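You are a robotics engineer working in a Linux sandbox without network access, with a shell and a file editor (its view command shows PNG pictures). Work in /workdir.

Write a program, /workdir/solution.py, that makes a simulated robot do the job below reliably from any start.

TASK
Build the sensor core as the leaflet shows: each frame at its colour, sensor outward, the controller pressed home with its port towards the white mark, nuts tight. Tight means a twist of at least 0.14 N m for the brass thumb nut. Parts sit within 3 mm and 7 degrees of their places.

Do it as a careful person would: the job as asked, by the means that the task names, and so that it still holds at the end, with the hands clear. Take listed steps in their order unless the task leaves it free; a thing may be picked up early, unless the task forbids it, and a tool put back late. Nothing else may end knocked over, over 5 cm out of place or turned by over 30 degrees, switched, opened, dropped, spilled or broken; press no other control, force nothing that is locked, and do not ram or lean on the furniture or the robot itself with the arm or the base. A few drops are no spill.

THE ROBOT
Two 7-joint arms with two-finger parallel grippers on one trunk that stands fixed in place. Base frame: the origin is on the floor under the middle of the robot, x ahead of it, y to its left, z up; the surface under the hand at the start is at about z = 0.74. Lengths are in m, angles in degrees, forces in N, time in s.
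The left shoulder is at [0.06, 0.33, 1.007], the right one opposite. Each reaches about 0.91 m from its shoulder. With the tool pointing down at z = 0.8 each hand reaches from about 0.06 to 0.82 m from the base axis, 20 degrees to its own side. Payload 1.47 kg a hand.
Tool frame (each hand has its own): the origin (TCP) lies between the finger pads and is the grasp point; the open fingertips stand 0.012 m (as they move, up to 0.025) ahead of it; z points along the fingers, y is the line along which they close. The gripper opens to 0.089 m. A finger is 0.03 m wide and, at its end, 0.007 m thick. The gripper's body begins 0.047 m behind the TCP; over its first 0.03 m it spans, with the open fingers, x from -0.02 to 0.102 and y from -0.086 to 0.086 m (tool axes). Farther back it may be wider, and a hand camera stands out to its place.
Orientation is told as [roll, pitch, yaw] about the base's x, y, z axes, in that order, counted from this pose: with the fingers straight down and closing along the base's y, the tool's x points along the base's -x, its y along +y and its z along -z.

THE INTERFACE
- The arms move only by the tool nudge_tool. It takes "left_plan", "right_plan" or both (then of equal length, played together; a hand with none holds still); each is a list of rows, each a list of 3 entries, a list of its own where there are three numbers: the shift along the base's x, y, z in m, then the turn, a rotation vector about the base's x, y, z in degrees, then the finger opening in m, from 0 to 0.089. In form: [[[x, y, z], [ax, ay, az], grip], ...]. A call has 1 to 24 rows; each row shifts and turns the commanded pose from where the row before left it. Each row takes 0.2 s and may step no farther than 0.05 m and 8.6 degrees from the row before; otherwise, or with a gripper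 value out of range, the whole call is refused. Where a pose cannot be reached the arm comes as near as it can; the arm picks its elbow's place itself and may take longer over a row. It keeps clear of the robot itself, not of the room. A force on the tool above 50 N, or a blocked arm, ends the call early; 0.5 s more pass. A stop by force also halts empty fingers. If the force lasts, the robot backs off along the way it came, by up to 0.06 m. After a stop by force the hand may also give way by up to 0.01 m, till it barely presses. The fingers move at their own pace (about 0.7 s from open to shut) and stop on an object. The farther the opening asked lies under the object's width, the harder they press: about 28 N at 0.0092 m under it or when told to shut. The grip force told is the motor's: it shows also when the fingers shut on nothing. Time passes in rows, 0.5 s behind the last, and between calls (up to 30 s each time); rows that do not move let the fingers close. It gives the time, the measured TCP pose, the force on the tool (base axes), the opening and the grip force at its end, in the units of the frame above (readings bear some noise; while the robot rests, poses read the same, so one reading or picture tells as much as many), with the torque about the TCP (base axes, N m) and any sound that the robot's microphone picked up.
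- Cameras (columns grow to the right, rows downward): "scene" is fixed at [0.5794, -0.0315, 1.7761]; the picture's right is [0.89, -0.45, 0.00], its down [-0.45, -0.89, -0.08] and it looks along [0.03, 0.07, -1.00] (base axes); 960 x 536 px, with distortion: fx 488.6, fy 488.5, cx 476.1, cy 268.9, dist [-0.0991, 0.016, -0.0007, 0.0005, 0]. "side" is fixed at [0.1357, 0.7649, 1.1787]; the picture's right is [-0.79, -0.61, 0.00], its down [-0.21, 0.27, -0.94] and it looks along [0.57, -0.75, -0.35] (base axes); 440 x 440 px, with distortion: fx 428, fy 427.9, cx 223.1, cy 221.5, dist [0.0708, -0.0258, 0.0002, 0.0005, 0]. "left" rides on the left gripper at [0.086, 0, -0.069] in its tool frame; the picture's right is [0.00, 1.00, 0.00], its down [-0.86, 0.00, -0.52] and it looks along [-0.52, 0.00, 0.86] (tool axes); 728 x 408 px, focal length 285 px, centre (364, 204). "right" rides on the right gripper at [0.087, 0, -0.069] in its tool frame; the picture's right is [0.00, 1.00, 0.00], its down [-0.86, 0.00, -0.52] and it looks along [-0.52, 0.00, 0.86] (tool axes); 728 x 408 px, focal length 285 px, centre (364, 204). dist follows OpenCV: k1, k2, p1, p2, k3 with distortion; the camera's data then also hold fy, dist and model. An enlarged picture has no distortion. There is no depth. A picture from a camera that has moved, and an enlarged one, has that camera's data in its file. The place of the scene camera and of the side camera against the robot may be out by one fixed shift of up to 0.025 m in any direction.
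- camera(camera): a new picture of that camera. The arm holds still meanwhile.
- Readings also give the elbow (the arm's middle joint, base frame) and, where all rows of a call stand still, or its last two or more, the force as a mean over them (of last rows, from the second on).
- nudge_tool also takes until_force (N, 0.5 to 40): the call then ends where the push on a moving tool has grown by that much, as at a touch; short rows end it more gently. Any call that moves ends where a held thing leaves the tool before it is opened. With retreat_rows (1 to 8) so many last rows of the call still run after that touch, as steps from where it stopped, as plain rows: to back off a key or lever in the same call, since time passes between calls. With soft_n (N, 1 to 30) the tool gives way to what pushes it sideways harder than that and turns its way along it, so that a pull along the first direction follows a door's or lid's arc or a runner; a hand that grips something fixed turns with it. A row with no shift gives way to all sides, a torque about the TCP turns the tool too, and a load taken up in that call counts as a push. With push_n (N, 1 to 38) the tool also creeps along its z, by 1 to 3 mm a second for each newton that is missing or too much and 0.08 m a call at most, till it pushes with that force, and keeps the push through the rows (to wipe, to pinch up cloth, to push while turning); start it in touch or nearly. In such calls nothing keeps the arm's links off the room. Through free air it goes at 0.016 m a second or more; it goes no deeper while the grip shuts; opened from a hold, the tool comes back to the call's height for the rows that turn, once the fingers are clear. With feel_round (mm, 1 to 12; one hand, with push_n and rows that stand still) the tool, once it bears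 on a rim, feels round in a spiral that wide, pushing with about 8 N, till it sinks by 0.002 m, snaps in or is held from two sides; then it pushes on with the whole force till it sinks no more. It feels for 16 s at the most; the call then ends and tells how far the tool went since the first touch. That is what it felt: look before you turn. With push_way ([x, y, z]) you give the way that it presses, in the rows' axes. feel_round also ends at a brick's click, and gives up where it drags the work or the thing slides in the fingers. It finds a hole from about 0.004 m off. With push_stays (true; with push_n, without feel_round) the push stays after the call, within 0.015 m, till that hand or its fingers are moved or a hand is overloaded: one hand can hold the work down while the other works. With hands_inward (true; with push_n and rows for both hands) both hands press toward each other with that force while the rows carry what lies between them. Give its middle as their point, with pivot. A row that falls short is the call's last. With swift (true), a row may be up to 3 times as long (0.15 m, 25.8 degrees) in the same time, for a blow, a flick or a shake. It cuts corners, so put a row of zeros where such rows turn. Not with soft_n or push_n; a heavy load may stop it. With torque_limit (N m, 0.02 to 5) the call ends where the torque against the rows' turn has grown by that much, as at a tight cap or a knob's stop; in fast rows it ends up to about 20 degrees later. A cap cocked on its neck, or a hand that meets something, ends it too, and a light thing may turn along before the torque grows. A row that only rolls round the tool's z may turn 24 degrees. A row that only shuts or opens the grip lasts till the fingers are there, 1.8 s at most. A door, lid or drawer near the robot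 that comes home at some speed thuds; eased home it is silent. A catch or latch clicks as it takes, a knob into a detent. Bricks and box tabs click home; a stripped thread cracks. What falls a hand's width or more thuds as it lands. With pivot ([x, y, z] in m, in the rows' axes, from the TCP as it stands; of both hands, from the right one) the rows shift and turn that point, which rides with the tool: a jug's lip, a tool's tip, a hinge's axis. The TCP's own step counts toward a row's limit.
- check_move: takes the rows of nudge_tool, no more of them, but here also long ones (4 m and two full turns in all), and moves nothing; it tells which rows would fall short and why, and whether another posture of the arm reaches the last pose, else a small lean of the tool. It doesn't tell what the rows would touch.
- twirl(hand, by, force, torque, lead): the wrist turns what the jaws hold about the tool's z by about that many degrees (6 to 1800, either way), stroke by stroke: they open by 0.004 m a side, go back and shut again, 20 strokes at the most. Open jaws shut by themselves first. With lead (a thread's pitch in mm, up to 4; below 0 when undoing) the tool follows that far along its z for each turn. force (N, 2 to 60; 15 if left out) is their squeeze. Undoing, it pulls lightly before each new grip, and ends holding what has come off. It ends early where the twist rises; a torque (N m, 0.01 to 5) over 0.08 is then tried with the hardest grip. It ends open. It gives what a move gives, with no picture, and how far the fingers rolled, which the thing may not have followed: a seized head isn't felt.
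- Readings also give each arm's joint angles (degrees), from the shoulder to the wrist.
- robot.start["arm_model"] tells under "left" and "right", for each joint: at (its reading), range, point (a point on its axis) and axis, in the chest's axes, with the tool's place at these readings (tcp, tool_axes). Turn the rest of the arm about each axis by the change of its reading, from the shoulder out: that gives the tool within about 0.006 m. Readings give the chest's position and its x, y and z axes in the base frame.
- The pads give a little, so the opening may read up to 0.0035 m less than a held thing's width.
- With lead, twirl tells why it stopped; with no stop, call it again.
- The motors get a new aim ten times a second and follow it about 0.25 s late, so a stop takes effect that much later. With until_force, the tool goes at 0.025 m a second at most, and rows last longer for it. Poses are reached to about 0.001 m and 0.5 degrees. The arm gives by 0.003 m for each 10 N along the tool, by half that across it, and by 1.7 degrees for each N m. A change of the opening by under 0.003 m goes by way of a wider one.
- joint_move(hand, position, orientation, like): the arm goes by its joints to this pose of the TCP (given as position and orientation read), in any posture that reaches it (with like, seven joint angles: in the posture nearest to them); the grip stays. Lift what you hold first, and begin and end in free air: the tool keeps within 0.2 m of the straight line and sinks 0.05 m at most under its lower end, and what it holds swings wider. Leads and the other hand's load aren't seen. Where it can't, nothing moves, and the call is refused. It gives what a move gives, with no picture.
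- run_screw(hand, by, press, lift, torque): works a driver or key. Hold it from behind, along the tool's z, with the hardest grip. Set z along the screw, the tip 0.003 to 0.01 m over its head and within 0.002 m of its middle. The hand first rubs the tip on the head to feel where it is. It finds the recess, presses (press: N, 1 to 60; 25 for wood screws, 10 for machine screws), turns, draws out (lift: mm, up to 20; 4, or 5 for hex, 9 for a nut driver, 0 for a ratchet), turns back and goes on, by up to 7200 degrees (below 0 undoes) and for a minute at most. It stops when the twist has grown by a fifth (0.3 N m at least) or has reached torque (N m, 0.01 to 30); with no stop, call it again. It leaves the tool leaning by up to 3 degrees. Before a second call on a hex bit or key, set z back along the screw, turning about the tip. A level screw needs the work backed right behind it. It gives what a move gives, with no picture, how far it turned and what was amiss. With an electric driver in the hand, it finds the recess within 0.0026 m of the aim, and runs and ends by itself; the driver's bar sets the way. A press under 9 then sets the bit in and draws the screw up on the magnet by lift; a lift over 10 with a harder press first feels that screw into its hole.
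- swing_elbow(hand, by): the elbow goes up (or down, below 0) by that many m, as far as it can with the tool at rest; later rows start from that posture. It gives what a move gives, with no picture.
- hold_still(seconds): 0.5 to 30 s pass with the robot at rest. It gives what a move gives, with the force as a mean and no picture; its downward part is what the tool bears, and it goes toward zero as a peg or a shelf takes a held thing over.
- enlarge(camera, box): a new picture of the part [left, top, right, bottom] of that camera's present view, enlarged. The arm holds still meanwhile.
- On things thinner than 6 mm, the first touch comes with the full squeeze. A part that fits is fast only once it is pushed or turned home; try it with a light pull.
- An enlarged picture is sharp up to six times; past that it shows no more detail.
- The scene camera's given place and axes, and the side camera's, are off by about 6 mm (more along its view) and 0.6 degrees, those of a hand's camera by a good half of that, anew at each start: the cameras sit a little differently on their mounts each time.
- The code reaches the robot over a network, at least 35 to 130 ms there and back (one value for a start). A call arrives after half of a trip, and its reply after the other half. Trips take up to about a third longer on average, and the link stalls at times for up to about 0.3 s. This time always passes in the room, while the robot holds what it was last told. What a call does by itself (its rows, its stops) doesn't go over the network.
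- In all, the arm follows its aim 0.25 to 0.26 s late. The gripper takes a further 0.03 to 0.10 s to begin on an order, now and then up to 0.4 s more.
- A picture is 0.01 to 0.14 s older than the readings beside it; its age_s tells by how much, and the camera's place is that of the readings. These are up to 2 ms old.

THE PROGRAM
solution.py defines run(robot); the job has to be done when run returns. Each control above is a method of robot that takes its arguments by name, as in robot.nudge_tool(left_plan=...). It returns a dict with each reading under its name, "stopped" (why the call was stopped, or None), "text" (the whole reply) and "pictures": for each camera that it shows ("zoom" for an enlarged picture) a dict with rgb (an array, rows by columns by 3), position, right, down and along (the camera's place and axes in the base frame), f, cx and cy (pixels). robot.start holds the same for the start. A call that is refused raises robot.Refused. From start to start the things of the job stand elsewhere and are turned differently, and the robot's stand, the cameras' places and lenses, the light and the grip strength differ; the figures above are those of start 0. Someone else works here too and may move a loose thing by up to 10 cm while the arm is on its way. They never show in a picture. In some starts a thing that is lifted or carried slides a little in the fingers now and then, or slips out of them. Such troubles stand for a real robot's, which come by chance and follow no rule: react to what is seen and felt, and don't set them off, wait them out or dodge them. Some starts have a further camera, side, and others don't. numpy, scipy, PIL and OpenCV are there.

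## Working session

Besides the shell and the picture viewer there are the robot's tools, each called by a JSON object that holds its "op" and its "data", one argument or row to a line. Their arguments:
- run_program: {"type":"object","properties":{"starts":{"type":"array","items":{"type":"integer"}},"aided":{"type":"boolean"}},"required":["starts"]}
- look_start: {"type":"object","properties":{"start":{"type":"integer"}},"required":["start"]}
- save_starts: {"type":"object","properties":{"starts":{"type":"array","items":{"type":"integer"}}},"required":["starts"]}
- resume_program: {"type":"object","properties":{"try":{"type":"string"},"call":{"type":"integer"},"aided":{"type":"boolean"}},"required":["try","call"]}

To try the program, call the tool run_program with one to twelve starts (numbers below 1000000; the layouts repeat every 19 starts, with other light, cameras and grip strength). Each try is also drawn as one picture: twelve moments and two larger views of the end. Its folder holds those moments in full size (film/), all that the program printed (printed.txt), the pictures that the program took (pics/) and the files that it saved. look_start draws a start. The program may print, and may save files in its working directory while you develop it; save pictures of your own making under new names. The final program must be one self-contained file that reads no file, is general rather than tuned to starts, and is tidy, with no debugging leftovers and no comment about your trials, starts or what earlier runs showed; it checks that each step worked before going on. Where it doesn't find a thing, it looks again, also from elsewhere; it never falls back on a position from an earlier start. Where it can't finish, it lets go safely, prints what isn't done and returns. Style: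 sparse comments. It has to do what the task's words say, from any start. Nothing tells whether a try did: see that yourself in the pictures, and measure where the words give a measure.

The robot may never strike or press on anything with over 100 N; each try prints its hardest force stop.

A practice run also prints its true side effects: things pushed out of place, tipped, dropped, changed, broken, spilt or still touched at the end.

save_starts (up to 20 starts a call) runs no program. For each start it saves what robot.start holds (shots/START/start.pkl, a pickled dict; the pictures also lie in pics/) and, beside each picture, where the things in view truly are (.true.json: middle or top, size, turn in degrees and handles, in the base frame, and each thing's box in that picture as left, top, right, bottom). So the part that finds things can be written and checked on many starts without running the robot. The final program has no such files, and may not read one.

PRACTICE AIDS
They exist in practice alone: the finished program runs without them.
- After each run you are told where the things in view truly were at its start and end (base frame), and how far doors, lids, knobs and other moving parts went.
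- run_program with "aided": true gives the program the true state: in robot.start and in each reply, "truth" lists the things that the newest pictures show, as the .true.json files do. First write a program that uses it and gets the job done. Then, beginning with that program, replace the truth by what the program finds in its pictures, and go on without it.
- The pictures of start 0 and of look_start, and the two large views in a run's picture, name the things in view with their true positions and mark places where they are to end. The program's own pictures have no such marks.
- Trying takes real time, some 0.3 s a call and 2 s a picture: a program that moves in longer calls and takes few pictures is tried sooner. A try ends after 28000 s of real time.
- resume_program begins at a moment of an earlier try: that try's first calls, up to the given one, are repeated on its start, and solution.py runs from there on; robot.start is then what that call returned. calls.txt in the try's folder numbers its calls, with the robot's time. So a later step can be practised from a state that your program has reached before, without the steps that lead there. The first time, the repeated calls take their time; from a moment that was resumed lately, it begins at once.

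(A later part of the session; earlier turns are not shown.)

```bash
            arm.settle(lifted(goal, over), tips, 0.001)
            stopped = arm.steer(*arm.miss(lifted(goal, 0.001), tips), tips, int(over / 0.003) + 1, until_force=6)
        if stopped and arm.miss(goal, tips)[0][2] < -0.002:
            raise Trouble(f"the fingers met something beside the {thing.kind.name}")
        arm.settle(goal, tips)
        note("at grasp", *arm.miss(goal, tips), arm.force)  #dbg
        arm.fingers(0)
        note("gripped", arm.gap * 1e3, arm.force)  #dbg
        if not -0.0045 < arm.gap - pinch.width * MM < 0.003 or arm.gap < 0.0006:
            raise Trouble(f"the fingers did not close on the {thing.kind.name}")
        held = inv(arm.T) @ thing.T
        across, centre = held[:3, :3] @ pinch.across, apply(held, np.array(pinch.centre) * MM)
        held = turned(held, np.degrees(np.cross(across, EY * np.sign(across[1]))), centre)
        arm.load, arm.pinch, arm.held = thing, pinch, shifted(held, -EY * centre[1])

    def check_hold(self, arm):
        arm.load.T = arm.T @ arm.held
        if arm.gap < max(0.0006, arm.pinch.width * MM - 0.005):
            raise Trouble(f"the {arm.load.kind.name} slipped out of the fingers")

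    def lift(self, arm):
        if arm.move(lifted(arm.aim, 0.025), step=0.005, until_force=25):
            self.check_hold(arm)
            raise Trouble(f"the {arm.load.kind.name} does not come free")
        self.rise(arm)
        note("lifted", arm.gap * 1e3, arm.force)  #dbg
        self.check_hold(arm)

    def release(self, arm):
        arm.load.T = arm.T @ arm.held
        arm.load = None
        arm.fingers(arm.pinch.width * MM + RELEASE)
        arm.move(lifted(arm.aim, 0.03), step=0.008)
        self.rise(arm)

    def lower(self, arm, goal):
        """Brings a held thing down on to the table and lets go."""
        self.travel(arm, lifted(goal, 0.015))
        self.check_hold(arm)
        arm.settle(lifted(goal, 0.015), within=0.0015)
        arm.steer(-EZ * 0.018, np.zeros(3), np.zeros(3), 12, until_force=4)
        note("laid", *arm.miss(goal, np.zeros(3)), arm.force)  #dbg
        self.release(arm)

    def set_down(self, arm, step):
        """Lays the held thing on a free spot from which it can go to its seat."""
        thing = arm.load
        laying = self.laying(thing.kind, arm.pinch, arm.held)
        if laying is None:
            raise Trouble(f"the {thing.kind.name} cannot be laid down")
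        options = []
        for x, y in product(np.arange(0.36, 0.68, 0.02), np.arange(-0.36, 0.37, 0.02)):
            spot = np.array([x, y, TABLE + 0.005])
            room = self.clearance(spot + grid(thing.kind.shape.radius + 0.015, 0.008), thing)
            if room > 0.004:
                far = max(norm(other.shoulder - spot) for other in self.arms)
                options.append((norm(spot - thing.middle) + 3 * max(0, far - 0.66) - 6 * room, x, y))
        for _, x, y in sorted(options)[:80]:
            azimuth = heading((x, y, 0) - arm.shoulder)
            for wrist in (90, 60, 120, 270, 240, 300, 180, 35):
                T = pose(rz(azimuth + arm.side * wrist), (x, y, 0)) @ laying[1]
                if self.in_reach(arm, T, 0.13) and self.clearance(hand_points(T, arm.gap + SPARE), thing) > 0.012:
                    return self.lower(arm, T)
        raise Trouble(f"there is no room to lay the {thing.kind.name} down")

    def place_core(self, arm):
        """Brings the base to where the hands can build on it, unless it stands there."""
        core = self.core
        supplies = [[t.middle for t in self.things if t.kind in kinds and not t.seated] for kinds in ([POSTS], FRAMES.values())]

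        def fault(T):
            rods = apply(T, np.c_[RODS, [0] * 4] * MM)
            able = [a for a in self.arms if np.linalg.norm((rods - a.shoulder)[:, :2], axis=1).max() < 0.675]
            for group in supplies:
                if not any(all(norm((p - a.shoulder)[:2]) < 0.69 for p in group) for a in able):
                    return np.inf
            return 0.12 * (2 - len(able))

        if fault(core.T) == 0:
            return
        options, foot = [(fault(core.T), None)], np.c_[np.array(list(product(np.linspace(-0.07, 0.07, 15), repeat=2))), [0.006] * 225]
        for x, y, turn in product(np.arange(0.38, 0.62, 0.01), np.arange(-0.2, 0.21, 0.01), (0, 20, -20, 40, -40)):
            T = pose(rz(turn) @ core.T[:3, :3], (x, y, core.T[2, 3]))
            cost = fault(T) + 0.3 * norm(T[:3, 3] - core.T[:3, 3]) + abs(turn) / 4000 + 0.02
            if cost < options[0][0]:
                options.append((cost, T))
        best = options[0]
        for cost, T in sorted(options[1:], key=lambda option: option[0]):
            if cost >= best[0]:
                break
            room = self.clearance(apply(T, foot), core)
            if room > 0.008 and cost + 3 * (0.03 - room) < best[0]:
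                best = cost + 3 * (0.03 - room), T
        note("core to", best)  #dbg
        if best[1] is None:
            if best[0] == np.inf:
                raise Trouble("there is no free place within reach for the base")
            return
        for grasp in sorted(self.grasps(core), key=lambda grasp: grasp.cost + 100 * (grasp.arm is not arm)):
            if self.in_reach(grasp.arm, best[1] @ inv(grasp.held), 0.13) and self.room(core, grasp) > 0.002:
                self.pick(core, grasp)
                self.lift(grasp.arm)
                return self.lower(grasp.arm, best[1] @ inv(grasp.arm.held))
        raise Trouble("the base cannot be gripped where it stands")
E
cat > src/h_build.py <<'E'

# ---------------------------------------------------------------- building

class Builder(Handler):
    def watch(self, arm, thing, zoom):
        """A view of the core from the side, by the hand that is not at work."""
        eye, point, options = self.other(arm), thing.middle, []
        for azimuth, slant in product(range(50, 171, 15), (50, 62)):
            T = stance(point, eye.side * azimuth, 0.38, slant, 27)
            if eye.reaches(T) and (self.above_all(eye, T) == T).all():
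                flat = abs(towards(eye.side * azimuth) @ arm.T[:3, 1])
                options.append((abs(azimuth - 100) / 90 + abs(slant - 62) / 100 + abs(flat - 0.75), T))
        if not options:
            return []
        T = min(options, key=lambda option: option[0])[1]
        if norm(eye.T[:3, 3] - T[:3, 3]) > 0.06:
            eye.fingers(OPEN)
            self.travel(eye, T)
        view = eye.view(zoom)
        view.hiders.append(arm.hand)
        return [view]

    def measure_core(self, views, thing):
        hiders = self.near(self.core.middle, 0.15, self.core)
        found = judged(BASE, self.core.T, views, hiders, reaches=(2.5, 1.6, 1.0, 0.6, 0.4))
        if found.score < 0.5:
            found = refined(BASE, self.core.T, views, 0.012, range(-8, 9, 2), hiders)
        note("core", found, (found.middle - self.core.middle) * 1e3)  #dbg
        if found.score < 0.4:
            raise Trouble("the base is no longer where it was")
        self.move_core(found.T)

    def inspect(self, arm):
        """Measures the held thing and the core from both hands."""
        thing, shape = arm.load, arm.load.kind.shape
        self.check_hold(arm)
        zoom = np.vstack([around(thing.corners, 0.01), self.core.corners])
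        views = [arm.view(zoom), *self.watch(arm, thing, zoom)]
        self.check_hold(arm)
        self.measure_core(views, thing)
        hiders, axes = self.near(thing.middle, 0.15, thing), arm.T[:3, :3]
        pivot = apply(thing.T, np.array(arm.pinch.centre) * MM)
        fine = np.degrees(0.002 / shape.radius)
        poses = [turned(thing.T, axes[:, 1] * a, pivot) for a in np.arange(-6, 7) * min(fine, 4)]
        starts = [thing.T] + [T for _, T in sweep(shape, poses, views, grid(0.012, 0.001, axes[:, 0], axes[:, 2]), 0.001, hiders, 2)]
        score, T = max((fit(shape, T, views, (3, 0.4, 3, 1, 4, 1), axes, pivot, hiders) for T in starts), key=lambda f: f[0])
        note("in hand", round(score, 2), apply(inv(arm.T), apply(T, np.array(arm.pinch.centre) * MM)) * 1e3 - apply(inv(arm.T), pivot) * 1e3, rotvec(T[:3, :3] @ thing.T[:3, :3].T) @ axes)  #dbg
        snap("held", views, [Thing(thing.kind, T), self.core])  #dbg
        if score < 0.35:
            raise Trouble(f"the {thing.kind.name} cannot be made out in the fingers")
        thing.T, arm.held = T, inv(arm.T) @ T

    def feel_in(self, arm, goal, foot, entry, deep):
        """Lowers a part from just above its fit till it is `deep` into it, sliding about where it bears on the rim."""
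        tare, misses = arm.force, 0
        for _ in range(60):
            shift, turn = arm.miss(goal, foot)
            push = arm.force - tare
            depth = entry + shift[2]
            note("  feel", round(depth * 1e3, 1), shift[:2] * -1e3, turn, push)  #dbg
            if depth > deep:
                return
            if push[2] > 2.5:
                misses += 1
            aside = 0.35 * MM * np.sqrt(max(0, misses - 3)) * towards(137.5 * misses)
            sink = -1.2 * MM if push[2] < 2.5 else 0 if push[2] < 6 else MM
            arm.steer((0.8 * (shift + aside) + 0.1 * MM * push) * (1, 1, 0) + EZ * sink, turn, foot)
            self.check_hold(arm)
        raise Trouble(f"the {arm.load.kind.name} does not go in")

    def slide_home(self, arm, goal, foot, press):
        """Follows the fit down, giving way sideways, till the part bears on its seat."""
        tare = arm.force
        for _ in range(30):
            shift, turn = arm.miss(goal, foot)
            push = arm.force - tare
            note("  slide", round(shift[2] * 1e3, 1), shift[:2] * -1e3, turn, push)  #dbg
            if push[2] > press or shift[2] > 0.004:
                return
            down = np.clip(-shift[2] - 0.002, 0.0015, 0.012)
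            arm.steer((0.5 * shift + 0.12 * MM * push) * (1, 1, 0) - EZ * down, turn, foot, int(down / 0.003) + 1,
                      until_force=press + 4)
            self.check_hold(arm)

    def insert(self, arm, step, seat):
        thing, entry = arm.load, step.entry * MM
        self.travel(arm, lifted(self.core.T @ seat @ inv(arm.held), entry + 0.014))
        self.inspect(arm)
        goal = self.core.T @ seat @ inv(arm.held)
        foot = apply(arm.held, (0, -0.03, 0) if thing.kind in FRAMES.values() else np.zeros(3))
        arm.steer(*arm.miss(lifted(goal, entry + 0.003), foot), foot, 4, until_force=6)
        arm.settle(lifted(goal, entry + 0.002), foot)
        if thing.kind is NUT:
            return self.screw(arm, goal, foot, entry)
        self.feel_in(arm, goal, foot, entry, min(0.003, entry - 0.001))
        self.slide_home(arm, goal, foot, 20 if thing.kind is CONTROLLER else 6)
        note("home", arm.readings["text"].split("sound")[1:])  #dbg
        self.release(arm)

    def screw(self, arm, goal, foot, entry):
        raise Lost("nuts")

    def confirm(self, arm, thing, seat):
        """Whether the thing is seen to sit on its seat."""
        zoom = np.vstack([around(thing.corners, 0.01), self.core.corners])
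        views = [arm.view(zoom), *self.watch(arm, thing, zoom)]
        self.measure_core(views, thing)
        home, hiders = self.core.T @ seat, self.near(thing.middle, 0.15, thing)
        found = max((judged(thing.kind, T, views, hiders, (2, 2, 2, 3, 3, 3)) for T in (home, thing.T)), key=lambda t: t.score)
        thing.T = found.T
        off = inv(home) @ found.T
        note("confirm", found, off[:3, 3] * 1e3, rotvec(off[:3, :3]))  #dbg
        snap("confirm", views, [found, self.core])  #dbg
        return found.score > 0.35 and norm(off[:3, 3]) < 0.002 and norm(rotvec(off[:3, :3])) < 5

    def install(self, step):
        self.tried = []
        for _ in range(3):
            thing = self.find(step.kind)
            grasp = self.choose(thing, step)
            arm = grasp.arm
            self.pick(thing, grasp)
            self.lift(arm)
            target = self.target(arm, thing, arm.pinch, arm.held, step)
            if target is None:
                self.set_down(arm, step)
                continue
            self.insert(arm, step, target[1])
            self.confirm(arm, thing, target[1])
            thing.seated = True
            return

    def build(self):
        arm = self.survey()
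        self.sort_frames()
        self.place_core(arm)
        self.calibrate(self.other(arm))
        for step in STEPS:
            note("==== step", step.kind.name)  #dbg
            self.install(step)


def run(robot):
    builder = Builder(robot)
    begin(builder)  #dbg
    try:
        builder.build()
    except (Trouble, Lost) as trouble:
        print("Not done:", trouble)
E
cat > dbg.py <<'E'

# ---- debugging
import pickle, time, os
_D = {"b": None, "n": 0, "t0": time.time()}
def _f(w):
    if isinstance(w, Thing): return f"<{w.kind.name} {_f(w.T)} s{w.score:.2f}>"
    if isinstance(w, np.ndarray) and w.shape == (4, 4):
        t = np.degrees(np.arccos(np.clip(w[2, 2], -1, 1)))
        return f"({w[0,3]*1e3:.1f},{w[1,3]*1e3:.1f},{w[2,3]*1e3:.1f}|{heading(w[:3,0]):.1f}" + (f" t{t:.1f})" if t > .05 else ")")
    if isinstance(w, np.ndarray): return "[" + " ".join(f"{v:.1f}" if abs(v) > 1 else f"{v:.2f}" for v in w.ravel()) + "]"
    if isinstance(w, (list, tuple)): return "[" + " ".join(map(_f, w)) + "]"
    if isinstance(w, Pinch): return f"w{w.width}"
    if isinstance(w, float): return f"{w:.3g}"
    return str(w)
def note(*words):
    b = _D["b"]
    with open("log.txt", "a") as f:
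        f.write((f"{b.arms[0].readings['time']:.0f} #{_D['calls']} " if b else "") + " ".join(map(_f, words)) + "\n")
def keep(tag, **data):
    _D["n"] += 1
    pickle.dump(data, open(f"k{_D['n']:03d}_{tag}.pkl", "wb"))
def snap(tag, views, things, others=()):
    _D["n"] += 1
    ims = []
    for v in views:
        im = (255 * (v.rgb[..., ::-1] / 255.) ** .75).astype(np.uint8)
        for group, col in ((others, (0, 255, 255)), (things, (255, 0, 255))):
            for t in group:
                hid = [o.body for o in _D["b"].things if o.kind is not t.kind or norm(o.middle - t.middle) > .025]
                for p in v.outline(*t.body, hid, 250)[1]: cv2.circle(im, tuple(((p - .5) * 16).astype(int)), 12, col, -1, cv2.LINE_AA, 4)
        ims.append(im)
    cv2.imwrite(f"k{_D['n']:03d}_{tag}.jpg", np.hstack(ims) if len(ims) < 3 else np.vstack([np.hstack(ims[:3]), np.hstack(ims[3:])]), [1, 88])
    data = dict(views=[dict(jpg=cv2.imencode(".jpg", v.rgb, [1, 96, 7, 0x111111])[1], f=v.f, cx=v.centre[0], cy=v.centre[1], camera=v.camera,
                            hiders=[(s.solids, T) for s, T in v.hiders]) for v in views],
                things=[(t.kind.name, t.T) for t in things], world=[(t.kind.name, t.T, t.seated, t.measured) for t in _D["b"].things])
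    pickle.dump(data, open(f"k{_D['n']:03d}_{tag}.pkl", "wb"))
    note(f"  snap k{_D['n']:03d}_{tag}")
class _Count:
    def __init__(s, r): s._r = r
    def __getattr__(s, k):
        a = getattr(s._r, k)
        if k in ("start", "Refused"): return a
        def g(**kw):
            _D["calls"] += 1
            r = a(**kw)
            for key in r:
                if "sound" in key or "heard" in key: note("SOUND", key, r[key])
            return r
        return g
def begin(b):
    _D["b"], _D["calls"] = b, 0
    b.robot = _Count(b.robot)
    for a in b.arms: a.robot = b.robot
E
cat > mk <<'E'
#!/bin/bash
# ./mk: development build; ./mk final: the clean program
cd /workdir
if [ "$1" = final ]; then cat src/[a-y]_*.py | grep -v '#dbg' > solution.py
else cat src/[a-y]_*.py dbg.py $1 > solution.py; fi
python3 -m py_compile solution.py && python3 -m pyflakes solution.py 2>/dev/null | head
E
chmod +x mk
python3 - <<'E'
s=open('/workdir/src/a_geom.py').read()
s=s.replace("import product","import permutations, product")
s=s.replace('''    """A step did not work."""
''','''    """A move did not work; it is worth another try."""


class Lost(Exception):
    """The job cannot go on."""
''')
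open('/workdir/src/a_geom.py','w').write(s)
s=open('/workdir/src/e_kinds.py').read()
s=s.replace('''    def headings(self''','''    @property
    def stable(self):
        return [rest for rest in self.rests if np.abs(rest[2, :3]).max() > 0.99]

    def tipping(self, rest):
        """From how far off a rest the thing still drops back into it, with a good margin."""
        corners = apply(rest, self.shape.corners)
        return 0.55 * np.degrees(np.arctan2(np.ptp(corners[:, :2], axis=0).min(), np.ptp(corners[:, 2])))

    def headings(self''')
s=s.replace('''def refined(kind''','''def levelled(thing):
    """The pose without the small tilt that a fit leaves on a thing that rests."""
    for rest in thing.kind.stable:
        up = thing.T[:3, :3] @ rest[2, :3]
        if between(up, EZ) < np.degrees(0.0009 / thing.kind.shape.radius):
            return turned(thing.T, np.degrees(np.cross(up, EZ)), thing.middle)
    return thing.T


def refined(kind''')
open('/workdir/src/e_kinds.py','w').write(s)
s=open('/workdir/dev.py').read()
s=s.replace("np.set_printoptions","exec(open('/workdir/dbg.py').read())\ndef note(*w): print(*map(_f,w))\ndef snap(*a): pass\nnp.set_printoptions",1)
open('/workdir/dev.py','w').write(s)
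E
./mk; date
```

```text
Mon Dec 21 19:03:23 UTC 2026
```

{"op": "run_program", "data": {
  "starts": [3,7]
}}

```text
start 3: the program ran to its end; ended at 110 s after 73 calls; force stops 0; side effects: none; picture: runs/011_start3/film.png
truly, at the start (base frame, m): core base middle [0.423, 0.124, 0.793], turned -79.0 degrees; yellow sensor frame middle [0.512, 0.404, 0.786], turned -2.0 degrees; red sensor frame middle [0.51, 0.36, 0.786], turned -2.0 degrees; green sensor frame middle [0.508, 0.316, 0.786], turned -2.0 degrees; blue sensor frame middle [0.507, 0.272, 0.786], turned -2.0 degrees; black corner post middle [0.581, -0.089, 0.79], turned -93.0 degrees; black corner post middle [0.578, -0.137, 0.79], turned -93.0 degrees; black corner post middle [0.576, -0.185, 0.79], turned -93.0 degrees; black corner post middle [0.574, -0.233, 0.79], turned -93.0 degrees; orange battery pack middle [0.481, -0.004, 0.748], turned -117.0 degrees; drive motor middle [0.557, 0.072, 0.753], turned -57.0 degrees; green deck board middle [0.732, -0.13, 0.755], turned -86.0 degrees; top frame middle [0.64, 0.347, 0.755], turned -91.0 degrees; brass thumb nut middle [0.421, -0.112, 0.746], turned -81.0 degrees; brass thumb nut middle [0.357, -0.077, 0.746], turned 173.0 degrees; brass thumb nut middle [0.416, -0.329, 0.746], turned -73.0 degrees
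truly, at the end (base frame, m): core base middle [0.423, 0.124, 0.793], turned -79.0 degrees; yellow sensor frame middle [0.512, 0.404, 0.786], turned -2.0 degrees; red sensor frame middle [0.51, 0.36, 0.786], turned -2.0 degrees; green sensor frame middle [0.508, 0.316, 0.786], turned -2.0 degrees; blue sensor frame middle [0.507, 0.272, 0.786], turned -2.0 degrees; black corner post middle [0.581, -0.089, 0.79], turned -93.0 degrees; black corner post middle [0.578, -0.137, 0.79], turned -93.0 degrees; black corner post middle [0.576, -0.185, 0.79], turned -93.0 degrees; black corner post middle [0.574, -0.233, 0.79], turned -93.0 degrees; orange battery pack middle [0.481, -0.004, 0.748], turned -117.0 degrees; drive motor middle [0.557, 0.072, 0.753], turned -57.0 degrees; green deck board middle [0.732, -0.13, 0.755], turned -86.0 degrees; top frame middle [0.64, 0.347, 0.755], turned -91.0 degrees; brass thumb nut middle [0.421, -0.112, 0.746], turned -81.0 degrees; brass thumb nut middle [0.357, -0.077, 0.746], turned 173.0 degrees; brass thumb nut middle [0.416, -0.329, 0.746], turned -73.0 degrees
Not done: the left camera does not agree with itself

start 7: the program ran to its end; ended at 307 s after 176 calls; force stops 0; side effects: none; picture: runs/011_start7/film.png
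truly, at the start (base frame, m): core base middle [0.686, 0.015, 0.793], turned -106.0 degrees; yellow sensor frame middle [0.554, 0.268, 0.786], turned 2.0 degrees; red sensor frame middle [0.555, 0.224, 0.786], turned 2.0 degrees; green sensor frame middle [0.556, 0.18, 0.786], turned 2.0 degrees; blue sensor frame middle [0.558, 0.136, 0.786], turned 2.0 degrees; black corner post middle [0.661, -0.203, 0.79], turned -90.0 degrees; black corner post middle [0.661, -0.251, 0.79], turned -90.0 degrees; black corner post middle [0.661, -0.299, 0.79], turned -90.0 degrees; black corner post middle [0.661, -0.347, 0.79], turned -90.0 degrees; orange battery pack middle [0.596, -0.46, 0.748], turned -93.0 degrees; drive motor middle [0.757, -0.17, 0.753], turned 83.0 degrees; green deck board middle [0.817, -0.283, 0.755], turned -68.0 degrees; top frame middle [0.735, 0.246, 0.755], turned -115.0 degrees; brass thumb nut middle [0.565, -0.114, 0.746], turned 7.0 degrees; brass thumb nut middle [0.479, -0.125, 0.746], turned 173.0 degrees; brass thumb nut middle [0.589, -0.258, 0.754], turned -109.0 degrees
truly, at the end (base frame, m): core base middle [0.571, 0.0, 0.793], turned -107.0 degrees; yellow sensor frame middle [0.554, 0.268, 0.786], turned 2.0 degrees; red sensor frame middle [0.555, 0.224, 0.786], turned 2.0 degrees; green sensor frame middle [0.556, 0.18, 0.786], turned 2.0 degrees; blue sensor frame middle [0.558, 0.136, 0.786], turned 2.0 degrees; black corner post middle [0.661, -0.203, 0.79], turned -90.0 degrees; black corner post middle [0.661, -0.251, 0.79], turned -90.0 degrees; black corner post middle [0.661, -0.299, 0.79], turned -90.0 degrees; black corner post middle [0.661, -0.347, 0.79], turned -90.0 degrees; orange battery pack middle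 [0.554, 0.006, 0.756], turned -107.0 degrees; drive motor middle [0.59, -0.006, 0.761], turned 73.0 degrees; green deck board middle [0.817, -0.283, 0.755], turned -68.0 degrees; top frame middle [0.735, 0.246, 0.755], turned -115.0 degrees; brass thumb nut middle [0.565, -0.114, 0.746], turned 7.0 degrees; brass thumb nut middle [0.479, -0.125, 0.746], turned 173.0 degrees; brass thumb nut middle [0.589, -0.258, 0.754], turned -109.0 degrees
Not done: the deck cannot be gripped where it lies
```

```bash
cd /workdir && ls && wc -l src/* && ls runs
```

```text
__pycache__
cal0.py
calL3.pkl
calR3.pkl
calx.pkl
dbg.py
dev.py
lib0.py
meas.py
mk
mkx
mont.py
mounts3.pkl
ortho.py
parts3.pkl
pics
r3.pkl
runs
shots
solution.py
src
start0
t1.py
t2.py
t3.py
t4.py
t5.py
truth.py
v
x1.py
x2.py
x3.py
  236 src/a_geom.py
  200 src/b_models.py
  285 src/c_vision.py
  152 src/d_arm.py
  150 src/e_kinds.py
  261 src/f_bench.py
  236 src/g_hands.py
  149 src/h_build.py
 1669 total
002_start0
003_start0
004_start0
005_start3
006_start3
007_start3
008_start7
009_start7
010_start1
010_start2
010_start4
011_start3
011_start7
```

```bash
cd /workdir && cat src/a_geom.py src/b_models.py
```

```text
"""Builds the sensor core: finds each part by its edges, picks it up and seats it."""
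from dataclasses import dataclass
from functools import cached_property, lru_cache
from itertools import permutations, product

import cv2
import numpy as np
from scipy.spatial.transform import Rotation

MM = 1e-3
TABLE = 0.74
EX, EY, EZ = np.eye(3)
DOWN = np.diag([-1.0, 1.0, -1.0])


class Trouble(Exception):
    """A move did not work; it is worth another try."""


class Lost(Exception):
    """The job cannot go on."""


# ---------------------------------------------------------------- geometry

def rot(vector):
    return Rotation.from_rotvec(np.asarray(vector, float), degrees=True).as_matrix()


def rotvec(R):
    return Rotation.from_matrix(R).as_rotvec(degrees=True)


def rz(angle):
    return rot(EZ * angle)


def pose(R=None, p=(0, 0, 0)):
    T = np.eye(4)
    if R is not None:
        T[:3, :3] = R
    T[:3, 3] = p
    return T


def at(x=0.0, y=0.0, z=0.0, yaw=0.0):
    """A pose from millimetres and a heading."""
    return pose(rz(yaw), np.array([x, y, z]) * MM)


def inv(T):
    return pose(T[:3, :3].T, -T[:3, :3].T @ T[:3, 3])


def apply(T, points):
    return np.asarray(points) @ T[:3, :3].T + T[:3, 3]


def shifted(T, shift):
    return pose(T[:3, :3], T[:3, 3] + shift)


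def lifted(T, height):
    return shifted(T, EZ * height)


def turned(T, vector, about):
    R = rot(vector)
    return pose(R @ T[:3, :3], about + R @ (T[:3, 3] - about))


def unit(v):
    return v / np.maximum(np.linalg.norm(v, axis=-1, keepdims=True), 1e-12)


def norm(v):
    return float(np.linalg.norm(v))


def wrap(angle, period=360.0):
    return (angle + period / 2) % period - period / 2


def heading(v):
    return float(np.degrees(np.arctan2(v[1], v[0])))


def towards(angle):
    return rz(angle)[:, 0]


def between(a, b):
    return float(np.degrees(np.arccos(np.clip(unit(a) @ unit(b), -1, 1))))


def rect(x0, x1, y0, y1, radius=0.0):
    if not radius:
        return np.array([[x0, y0], [x1, y0], [x1, y1], [x0, y1]], float)
    centres = rect(x0 + radius, x1 - radius, y0 + radius, y1 - radius)
    return np.array([c + radius * towards(180 + 90 * k + a)[:2]
                     for k, c in enumerate(centres) for a in (0, 30, 60, 90)])


def circle(x, y, radius):
    n = int(np.clip(radius * 3, 12, 48))
    return np.array([(x, y) + radius / np.cos(np.pi / n) * towards(360 * k / n)[:2] for k in range(n)])


def quarters(points):
    return [np.asarray(points, float) @ rz(90 * k)[:2, :2].T for k in range(4)]


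def sides(polygon):
    return zip(polygon, np.roll(polygon, -1, 0))


class Shape:
    """The edges that show in a picture and the convex solids that hide or block, built in mm."""

    def __init__(self, step=2.0):
        self.step, self.rows, self.solids, self.marks = step, [], [], []

    def edge(self, a, b, face, other=None, smooth=False):
        a, b = np.array(a, float), np.array(b, float)
        count = max(1, int(norm(b - a) / self.step + 0.37))
        for k in range(count):
            point = (a + (b - a) * (k + 0.5) / count) * MM
            self.rows.append([*point, *unit(b - a), *face, *(face if other is None else other), smooth])

    def paint(self, polygon, z, face=EZ, closed=True):
        for a, b in list(sides(polygon))[:None if closed else -1]:
            self.edge([*a, z], [*b, z], face)

    def mark(self, colour, spots, z):
        self.marks += [(colour, np.array([x, y, z + 0.4]) * MM) for x, y in spots]

    def walls(self, polygon, z0, z1, rims="oo", hole=False, closed=True):
        """Edges of an anticlockwise outline drawn out from z0 to z1.

        The lower and the upper rim each count always (a), only as the outline (o) or never (-).
        """
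        along = unit(np.roll(polygon, -1, 0) - polygon)
        out = np.c_[along[:, 1], -along[:, 0], np.zeros(len(polygon))] * (-1 if hole else 1)
        for k, (a, b) in enumerate(list(sides(polygon))[:None if closed else -1]):
            for kind, z, face in zip(rims, (z0, z1), (-EZ, EZ)):
                if kind != "-":
                    self.edge([*a, z], [*b, z], face, out[k], kind == "o")
            if not hole and z1 - z0 > 4:
                self.edge([*a, z0], [*a, z1], out[k - 1], out[k], True)

    def rolled(self, x, y, radius, z, up):
        """Outlines of the four rounded edges round a box's top or bottom."""
        for k, (reach, half) in enumerate(((x, y), (y, x)) * 2):
            R = rz(90 * k)
            for a in range(0, 91, 15):
                point, first, second = (rot(-EY * up * b)[:, 0] for b in (a, max(a - 7.5, 0), min(a + 7.5, 90)))
                middle = [reach, 0, z] + radius * point
                self.edge(R @ (middle - EY * half), R @ (middle + EY * half), R @ first, R @ second, True)

    def solid(self, polygon, z0, z1):
        polygon = polygon[::max(1, len(polygon) // 12)]
        along = unit(np.roll(polygon, -1, 0) - polygon)
        out = np.c_[along[:, 1], -along[:, 0], np.zeros(len(polygon))]
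        limits = np.r_[(out[:, :2] * polygon).sum(1), z1, -z0]
        corners = np.array([[*p, z] for p in polygon for z in (z0, z1)])
        self.solids.append((np.vstack([out, EZ, -EZ]), limits * MM, corners * MM))

    def prism(self, polygon, z0, z1, rims="oo"):
        self.walls(polygon, z0, z1, rims)
        self.solid(polygon, z0, z1)

    @cached_property
    def table(self):
        return np.array(self.rows)

    @cached_property
    def corners(self):
        return np.vstack([s[2] for s in self.solids])

    @cached_property
    def middle(self):
        return (self.corners.min(0) + self.corners.max(0)) / 2

    @cached_property
    def radius(self):
        return np.linalg.norm(self.corners - self.middle, axis=1).max()

    @cached_property
    def skin(self):
        """Points over the solids' surfaces."""
        points = []
        for _, _, corners in self.solids:
            low, high = corners[::2], corners[1::2]
            ring = np.vstack([np.linspace(a, b, int(norm(b - a) / 0.004) + 1, endpoint=False)
                              for a, b in sides(low)])
            height = high[0, 2] - low[0, 2]
            points += [ring + EZ * h for h in np.linspace(0, height, int(height / 0.005) + 2)]
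            core = (ring[::2] + ring.mean(0)) / 2
            points += [core, core + EZ * height]
        return np.vstack(points)

    def hides(self, points, eye, margin):
        hidden = np.zeros(len(points), bool)
        if not (np.linalg.norm(np.cross(unit(points - eye), self.middle - eye), axis=1) < self.radius + margin).any():
            return hidden
        for normals, limits, _ in self.solids:
            room = limits + margin - points @ normals.T
            rate = (eye - points) @ normals.T
            t = room / np.where(np.abs(rate) < 1e-9, 1e-9, rate)
            enter = np.where(rate <= -1e-9, t, 0).max(1)
            leave = np.where(rate > -1e-9, t, 1).min(1)
            hidden |= np.maximum(enter, 0) < leave
        return hidden

    def gap(self, points):
        """About how far the nearest of the points is from the solids."""
        return min((points @ normals.T - limits).max(1).min() for normals, limits, _ in self.solids)

    def seen(self, T, eye, hiders=(), most=700):
        """Edge points in sight from the eye, with their directions, in the base frame."""
        rows = self.table
        local = apply(inv(T), eye)
        ray = unit(local - rows[:, :3])
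        first, second = (ray * rows[:, 6:9]).sum(1) > 0.02, (ray * rows[:, 9:12]).sum(1) > 0.02
        keep = np.where(rows[:, 12] > 0, first ^ second, first | second)
        rows = rows[keep & (np.abs((ray * rows[:, 3:6]).sum(1)) < 0.96)]
        if len(rows) > most:
            rows = rows[np.linspace(0, len(rows) - 1, most).astype(int)]
        rows = rows[~self.hides(rows[:, :3], local, -0.25 * MM)]
        points, along = apply(T, rows[:, :3]), rows[:, 3:6] @ T[:3, :3].T
        for shape, where in hiders:
            back = inv(where)
            free = ~shape.hides(apply(back, points), apply(back, eye), 0.3 * MM)
            points, along = points[free], along[free]
        return points, along


# ---------------------------------------------------------------- the parts, in mm

PLATE, ROD, ROD_TIP, SUPPORT, POST = 8.5, 47.0, 106.0, 40.3, 84.0
SIDES = {"yellow": 0, "green": 90, "blue": 180, "red": 270}


def base_shape():
    s = Shape(2.5)
    s.solid(rect(-62, 62, -62, 62), 0, PLATE - 0.2)
    for strip in quarters([[59.9, 29.9], [51.3, 29.9], [51.3, -29.9], [59.9, -29.9]]):
        s.paint(strip, PLATE, closed=False)
    for colour, spots in zip(SIDES, quarters([[56.5, -22], [56.5, 0], [56.5, 22]])):
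        s.mark(colour, spots, PLATE)
    for x, y in quarters([ROD, ROD]):
        s.prism(circle(x, y, 2.8), PLATE, 93, "--")
        s.prism(circle(x, y, 3.0), 94, ROD_TIP - 2, "--")
    s.walls(rect(-32.2, 32.2, -33.7, -4.3), PLATE, PLATE + 3.3, hole=True)
    s.walls(np.array([[-35, -19], [-35, -36], [35, -36], [35, -19]]), PLATE, PLATE + 3.3, closed=False)
    s.walls(circle(0, 19.5, 18.25), PLATE, PLATE + 3.3, hole=True)
    s.walls(circle(0, 19.5, 20.3), PLATE, PLATE + 3.3)
    for x, y in ((38.5, 11), (-38.5, 0)):
        s.prism(rect(x - 3.4, x + 3.4, -17.9, 17.9), PLATE, SUPPORT, "-a")
        s.prism(circle(x, y, 1.9), SUPPORT, 46, "--")
    for bracket in quarters([[40.1, 60.4], [40.1, 56.6], [56.6, 56.6], [56.6, 40.1], [60.4, 40.1]]):
        s.walls(bracket, PLATE, PLATE + 3.9, closed=False)
    return s


def battery_shape():
    s = Shape()
    s.prism(rect(-31.2, 31.2, -13.7, 13.7, 3.2), 2.7, 13.6, "--")
    s.solid(rect(-28.5, 28.5, -11, 11), 0, 16.3)
    s.rolled(28.5, 11, 2.7, 13.6, 1)
    s.rolled(28.5, 11, 2.7, 2.7, -1)
    s.paint(rect(7.5, 26.6, -10.7, 10.7), 16.3)
    s.mark("orange", [*rect(-24, -12, -7, 7), *rect(-6, 2, -7, 7)], 16.3)
    s.mark("orange", [*rect(-20, 20, -12.6, 12.6), (-30, 0)], 15.5)
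    s.mark("not orange", rect(12, 22, -6, 6), 16.3)
    s.mark("not orange", [*rect(-18, 18, -23, 23), (-41, 0), (41, 0)], 8)
    return s


def motor_shape():
    s = Shape(1.5)
    s.prism(circle(0, 0, 17.4), 0, 18)
    s.solid(rect(-12.5, 12.5, -12.5, 12.5), 22.6, 24.2)
    for i in (-1, 1):
        s.prism(rect(*sorted((i * 7.3, i * 13.1)), -5.05, 5.05), 24.2, 27.6, "-a")
        s.paint(circle(0, i * 9.6, 3.2), 24.7)
        s.mark("not dark", [(i * 10.2, -2), (i * 10.2, 2)], 27.6)
        for j in (-1, 1):
            ear = [(i * 11.9, j * 11.5) + 4.7 * towards(heading((i, j)) + a)[:2] for a in range(-90, 91, 20)]
            s.paint(np.array(ear), 24.2, closed=False)
            s.solid(circle(i * 11.9, j * 11.5, 4.6), 22.6, 24.2)
    s.mark("dark", [*rect(-8, 8, -10, 10), *rect(-3, 3, -3, 3)], 24.2)
    s.mark("dark", quarters([15, 0]), 18)
    s.mark("not dark", quarters([26, 0]) + quarters([20, 20]), 12)
    return s


def deck_shape():
    s = Shape()
    s.prism(rect(-43, 43, -22, 22, 2), 0, 1.6, "-a")
    s.paint(circle(38.6, 11, 2.35), 1.6)
    s.paint(circle(-38.6, 0, 2.35), 1.6)
    s.paint(np.array([[42.3, 5.6], [28.3, 5.6], [28.3, -20.4], [42.3, -20.4]]), 1.6, closed=False)
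    s.prism(rect(-20, 20, 11, 14.5), 1.6, 10.1)
    s.prism(rect(-20, 20, -14.5, -11), 1.6, 10.1)
    s.mark("green", [*rect(-37, -28, -15, 15), (-33, 8), (-33, -8), (0, 0), (31, 17), (-12, 19), (12, -19)], 1.6)
    s.mark("not green", rect(32, 38, -15, 0), 1.6)
    s.mark("not green", [*rect(-25, 25, -30, 30), (-51, 0), (51, 0)], 1.6)
    return s


def controller_shape():
    s = Shape(1.5)
    s.prism(rect(-25.9, 25.9, -14.55, 14.55, 2), 8, 9.6)
    s.prism(rect(-18.5, -1.15, -7.85, 7.85), 9.6, 12.7, "-a")
    s.prism(rect(20.4, 26.4, -3.9, 3.9), 9.6, 12.2, "-a")
    for i in (-1, 1):
        s.solid(rect(-19, 19, i * 12.7 - 1.2, i * 12.7 + 1.2), 0, 8)
        for j in (-1, 1):
            s.paint(circle(i * 23.2, j * 11.85, 1.4), 9.6)
    s.mark("dark", [*rect(3, 10, -8, 8), *rect(-22.5, 15, -5, 5), (6, 0), (12, 0)], 9.6)
    s.mark("not dark", rect(-14, -6, -4, 4), 12.7)
    s.mark("not dark", [*rect(-15, 15, -23, 23), (-34, 0), (34, 0)], 5)
    return s


def post_shape():
    s = Shape(1.2)
    s.solid(rect(-8.9, 8.9, -8.9, 8.9), 0, POST)
    for z, face in ((POST, EZ), (0, -EZ)):
        s.paint(circle(0, 0, 3.3), z, face)
        for notch in quarters([[8.9, -1.5], [4.9, -1.5], [4.9, 1.5], [8.9, 1.5]]):
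            s.paint(notch, z, face, closed=False)
        for k, i in product(range(4), (-1, 1)):
            R = rz(90 * k)
            s.edge(R @ [8.9, i * 1.8, z], R @ [8.9, i * 8.1, z], face, R @ EX)
    s.step = 3.5
    s.walls(rect(-8.9, 8.9, -8.9, 8.9, 0.8), 0, POST, "--")
    for z in (8, 30, 54, 76):
        s.mark("dark", quarters([9.4, 0]), z)
    s.mark("not dark", quarters([21, 0]), -2)
    s.mark("not dark", quarters([21, 0]), POST + 2)
    return s


def frame_shape(colour):
    """Lies in the xy plane, its top towards y and its sensor towards z."""
    s = Shape(2.5)
    s.walls(np.vstack(quarters([[41.5, -26.5], [41.5, 26.5]])), -1, 1, "aa")
    corner = [[41.5, 26.5], [26.5, 41.5], [25.5, 33.2], [33.2, 25.5]]
    for block in [*quarters(rect(33.2, 41.5, -26.5, 26.5)), *quarters(corner), rect(-14.9, 14.9, -11.9, 11.9)]:
        s.solid(block, -1, 1)
    for z, face in ((1, EZ), (-1, -EZ)):
        for line in ([[33.2, -22], [33.2, 22]], [[19.65, 16], [27.65, 24]], [[16, 19.65], [24, 27.65]]):
            for copy in quarters(line):
                s.paint(copy, z, face, closed=False)
        for i in (-1, 1):
            s.edge([i * 14.9, -10, z], [i * 14.9, 10, z], face)
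            s.edge([-9, i * 11.9, z], [9, i * 11.9, z], face)
        s.mark(colour, np.vstack(quarters([[37.3, -18], [37.3, 18]])), z * 1.4 - 0.4)
    s.mark(colour, rect(-7, 7, -4, 4), -1.8)
    s.mark("not " + colour, rect(-7, 7, -4, 4), 2.7)
    s.step = 1.5
    s.prism(rect(-12.7, 12.7, -8.7, 8.7, 2.5), 1, 2.7, "-a")
    return s


def top_shape():
    s = Shape(2.5)
    for line in ([[51.5, -34], [51.5, 34]], [[42.7, -32], [42.7, 32]], [[56.9, 39], [56.9, 54.9]],
                 [[54.9, 56.9], [39, 56.9]], [[22.7, 19], [37.7, 34]], [[19, 22.7], [34, 37.7]]):
        for copy in quarters(line):
            s.paint(copy, 3, closed=False)
    for x, y in quarters([ROD, ROD]):
        s.paint(circle(x, y, 3.55), 3)
    for block in quarters(rect(42.7, 51.5, -37, 37)) + quarters(rect(37, 56.9, 37, 56.9)):
        s.solid(block, 0, 3)
    s.prism(circle(0, 0, 21.8), 3, 5.8)
    s.prism(circle(0, 0, 11), 5.8, 29.1, "-o")
    s.mark("dark", quarters([17, 0]) + quarters([12, 12]), 5.8)
    s.mark("dark", quarters([5, 5]), 29.1)
    s.mark("not dark", quarters([33, 0]) + quarters([24, 24]), 3)
    return s


def nut_shape():
    s = Shape(1.5)
    s.prism(circle(0, 0, 11), 3.3, 12.2)
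    s.prism(circle(0, 0, 7), 0, 2.7, "a-")
    s.paint(circle(0, 0, 3.65), 12.8)
    s.paint(circle(0, 0, 3.65), 0, -EZ)
    s.mark("brass", quarters([8, 0]) + quarters([5, 5]), 12.8)
    s.mark("brass", quarters([9, 0]) + quarters([6.5, 6.5]), 2.4)
    s.mark("not brass", quarters([18, 0]) + quarters([13, 13]), 7)
    return s


def stand_shape():
    s = Shape(4)
    s.prism(rect(-52, 52, -96, 96), 0, 8, "oa")
    for y in (-72, -24, 24, 72):
        s.prism(circle(-24, y, 2.4), 8, 14, "--")
        s.mark("dark", [(24, y)], 30)
        s.mark("dark", [(24, y)], 80)
    s.mark("beige", [(x, y) for x in (-45, -2, 45) for y in (-89, -48, 0, 48, 89)], 8)
    s.mark("not beige", [*rect(-64, 64, -60, 60), *rect(-30, 30, -108, 108)], 4)
    return s


def rack_shape():
    s = Shape(4)
    s.prism(rect(-49, 49, -88, 88), 0, 21.5, "aa")
    s.mark("beige", [(x, y) for x in (-43, 43) for y in (-82, -44, 0, 44, 82)], 21.5)
    s.mark("not beige", [*rect(-66, 66, -60, 60), *rect(-30, 30, -105, 105)], 10)
    for y in (-67, -23, 21, 65):
        s.mark("vivid", [(-15, y), (15, y)], 83)
    return s


@lru_cache
def hand_shape(gap):
    """The gripper in its tool frame, open by a whole number of millimetres."""
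    s, inner, tip = Shape(), gap / 2, fingertip(gap * MM) / MM
    for i in (-1, 1):
        for half, thick, back, front in ((15, 6.5, 10, 0), (15, 12.5, 41, 10), (9, 21, 65, 36)):
            s.solid(rect(-half, half, *sorted((i * inner, i * (inner + thick)))), tip - back, tip - front)
    s.solid(rect(-8, 8, -54 - 0.4 * gap, 54 + 0.4 * gap), -77, -37)
    s.solid(rect(-21, 21, -46, 46), -77, -47)
    s.solid(rect(-40, 40, -50, 50, 20), -200, -77)
    s.solid(rect(20, 106, -16, 16), -115, -66)
    return s


def fingertip(gap):
    """How far the fingertips stand ahead of the TCP."""
    return np.interp(gap / MM, (30, 45, 60, 75, 89), (25, 23.5, 21, 17, 12)) * MM
```

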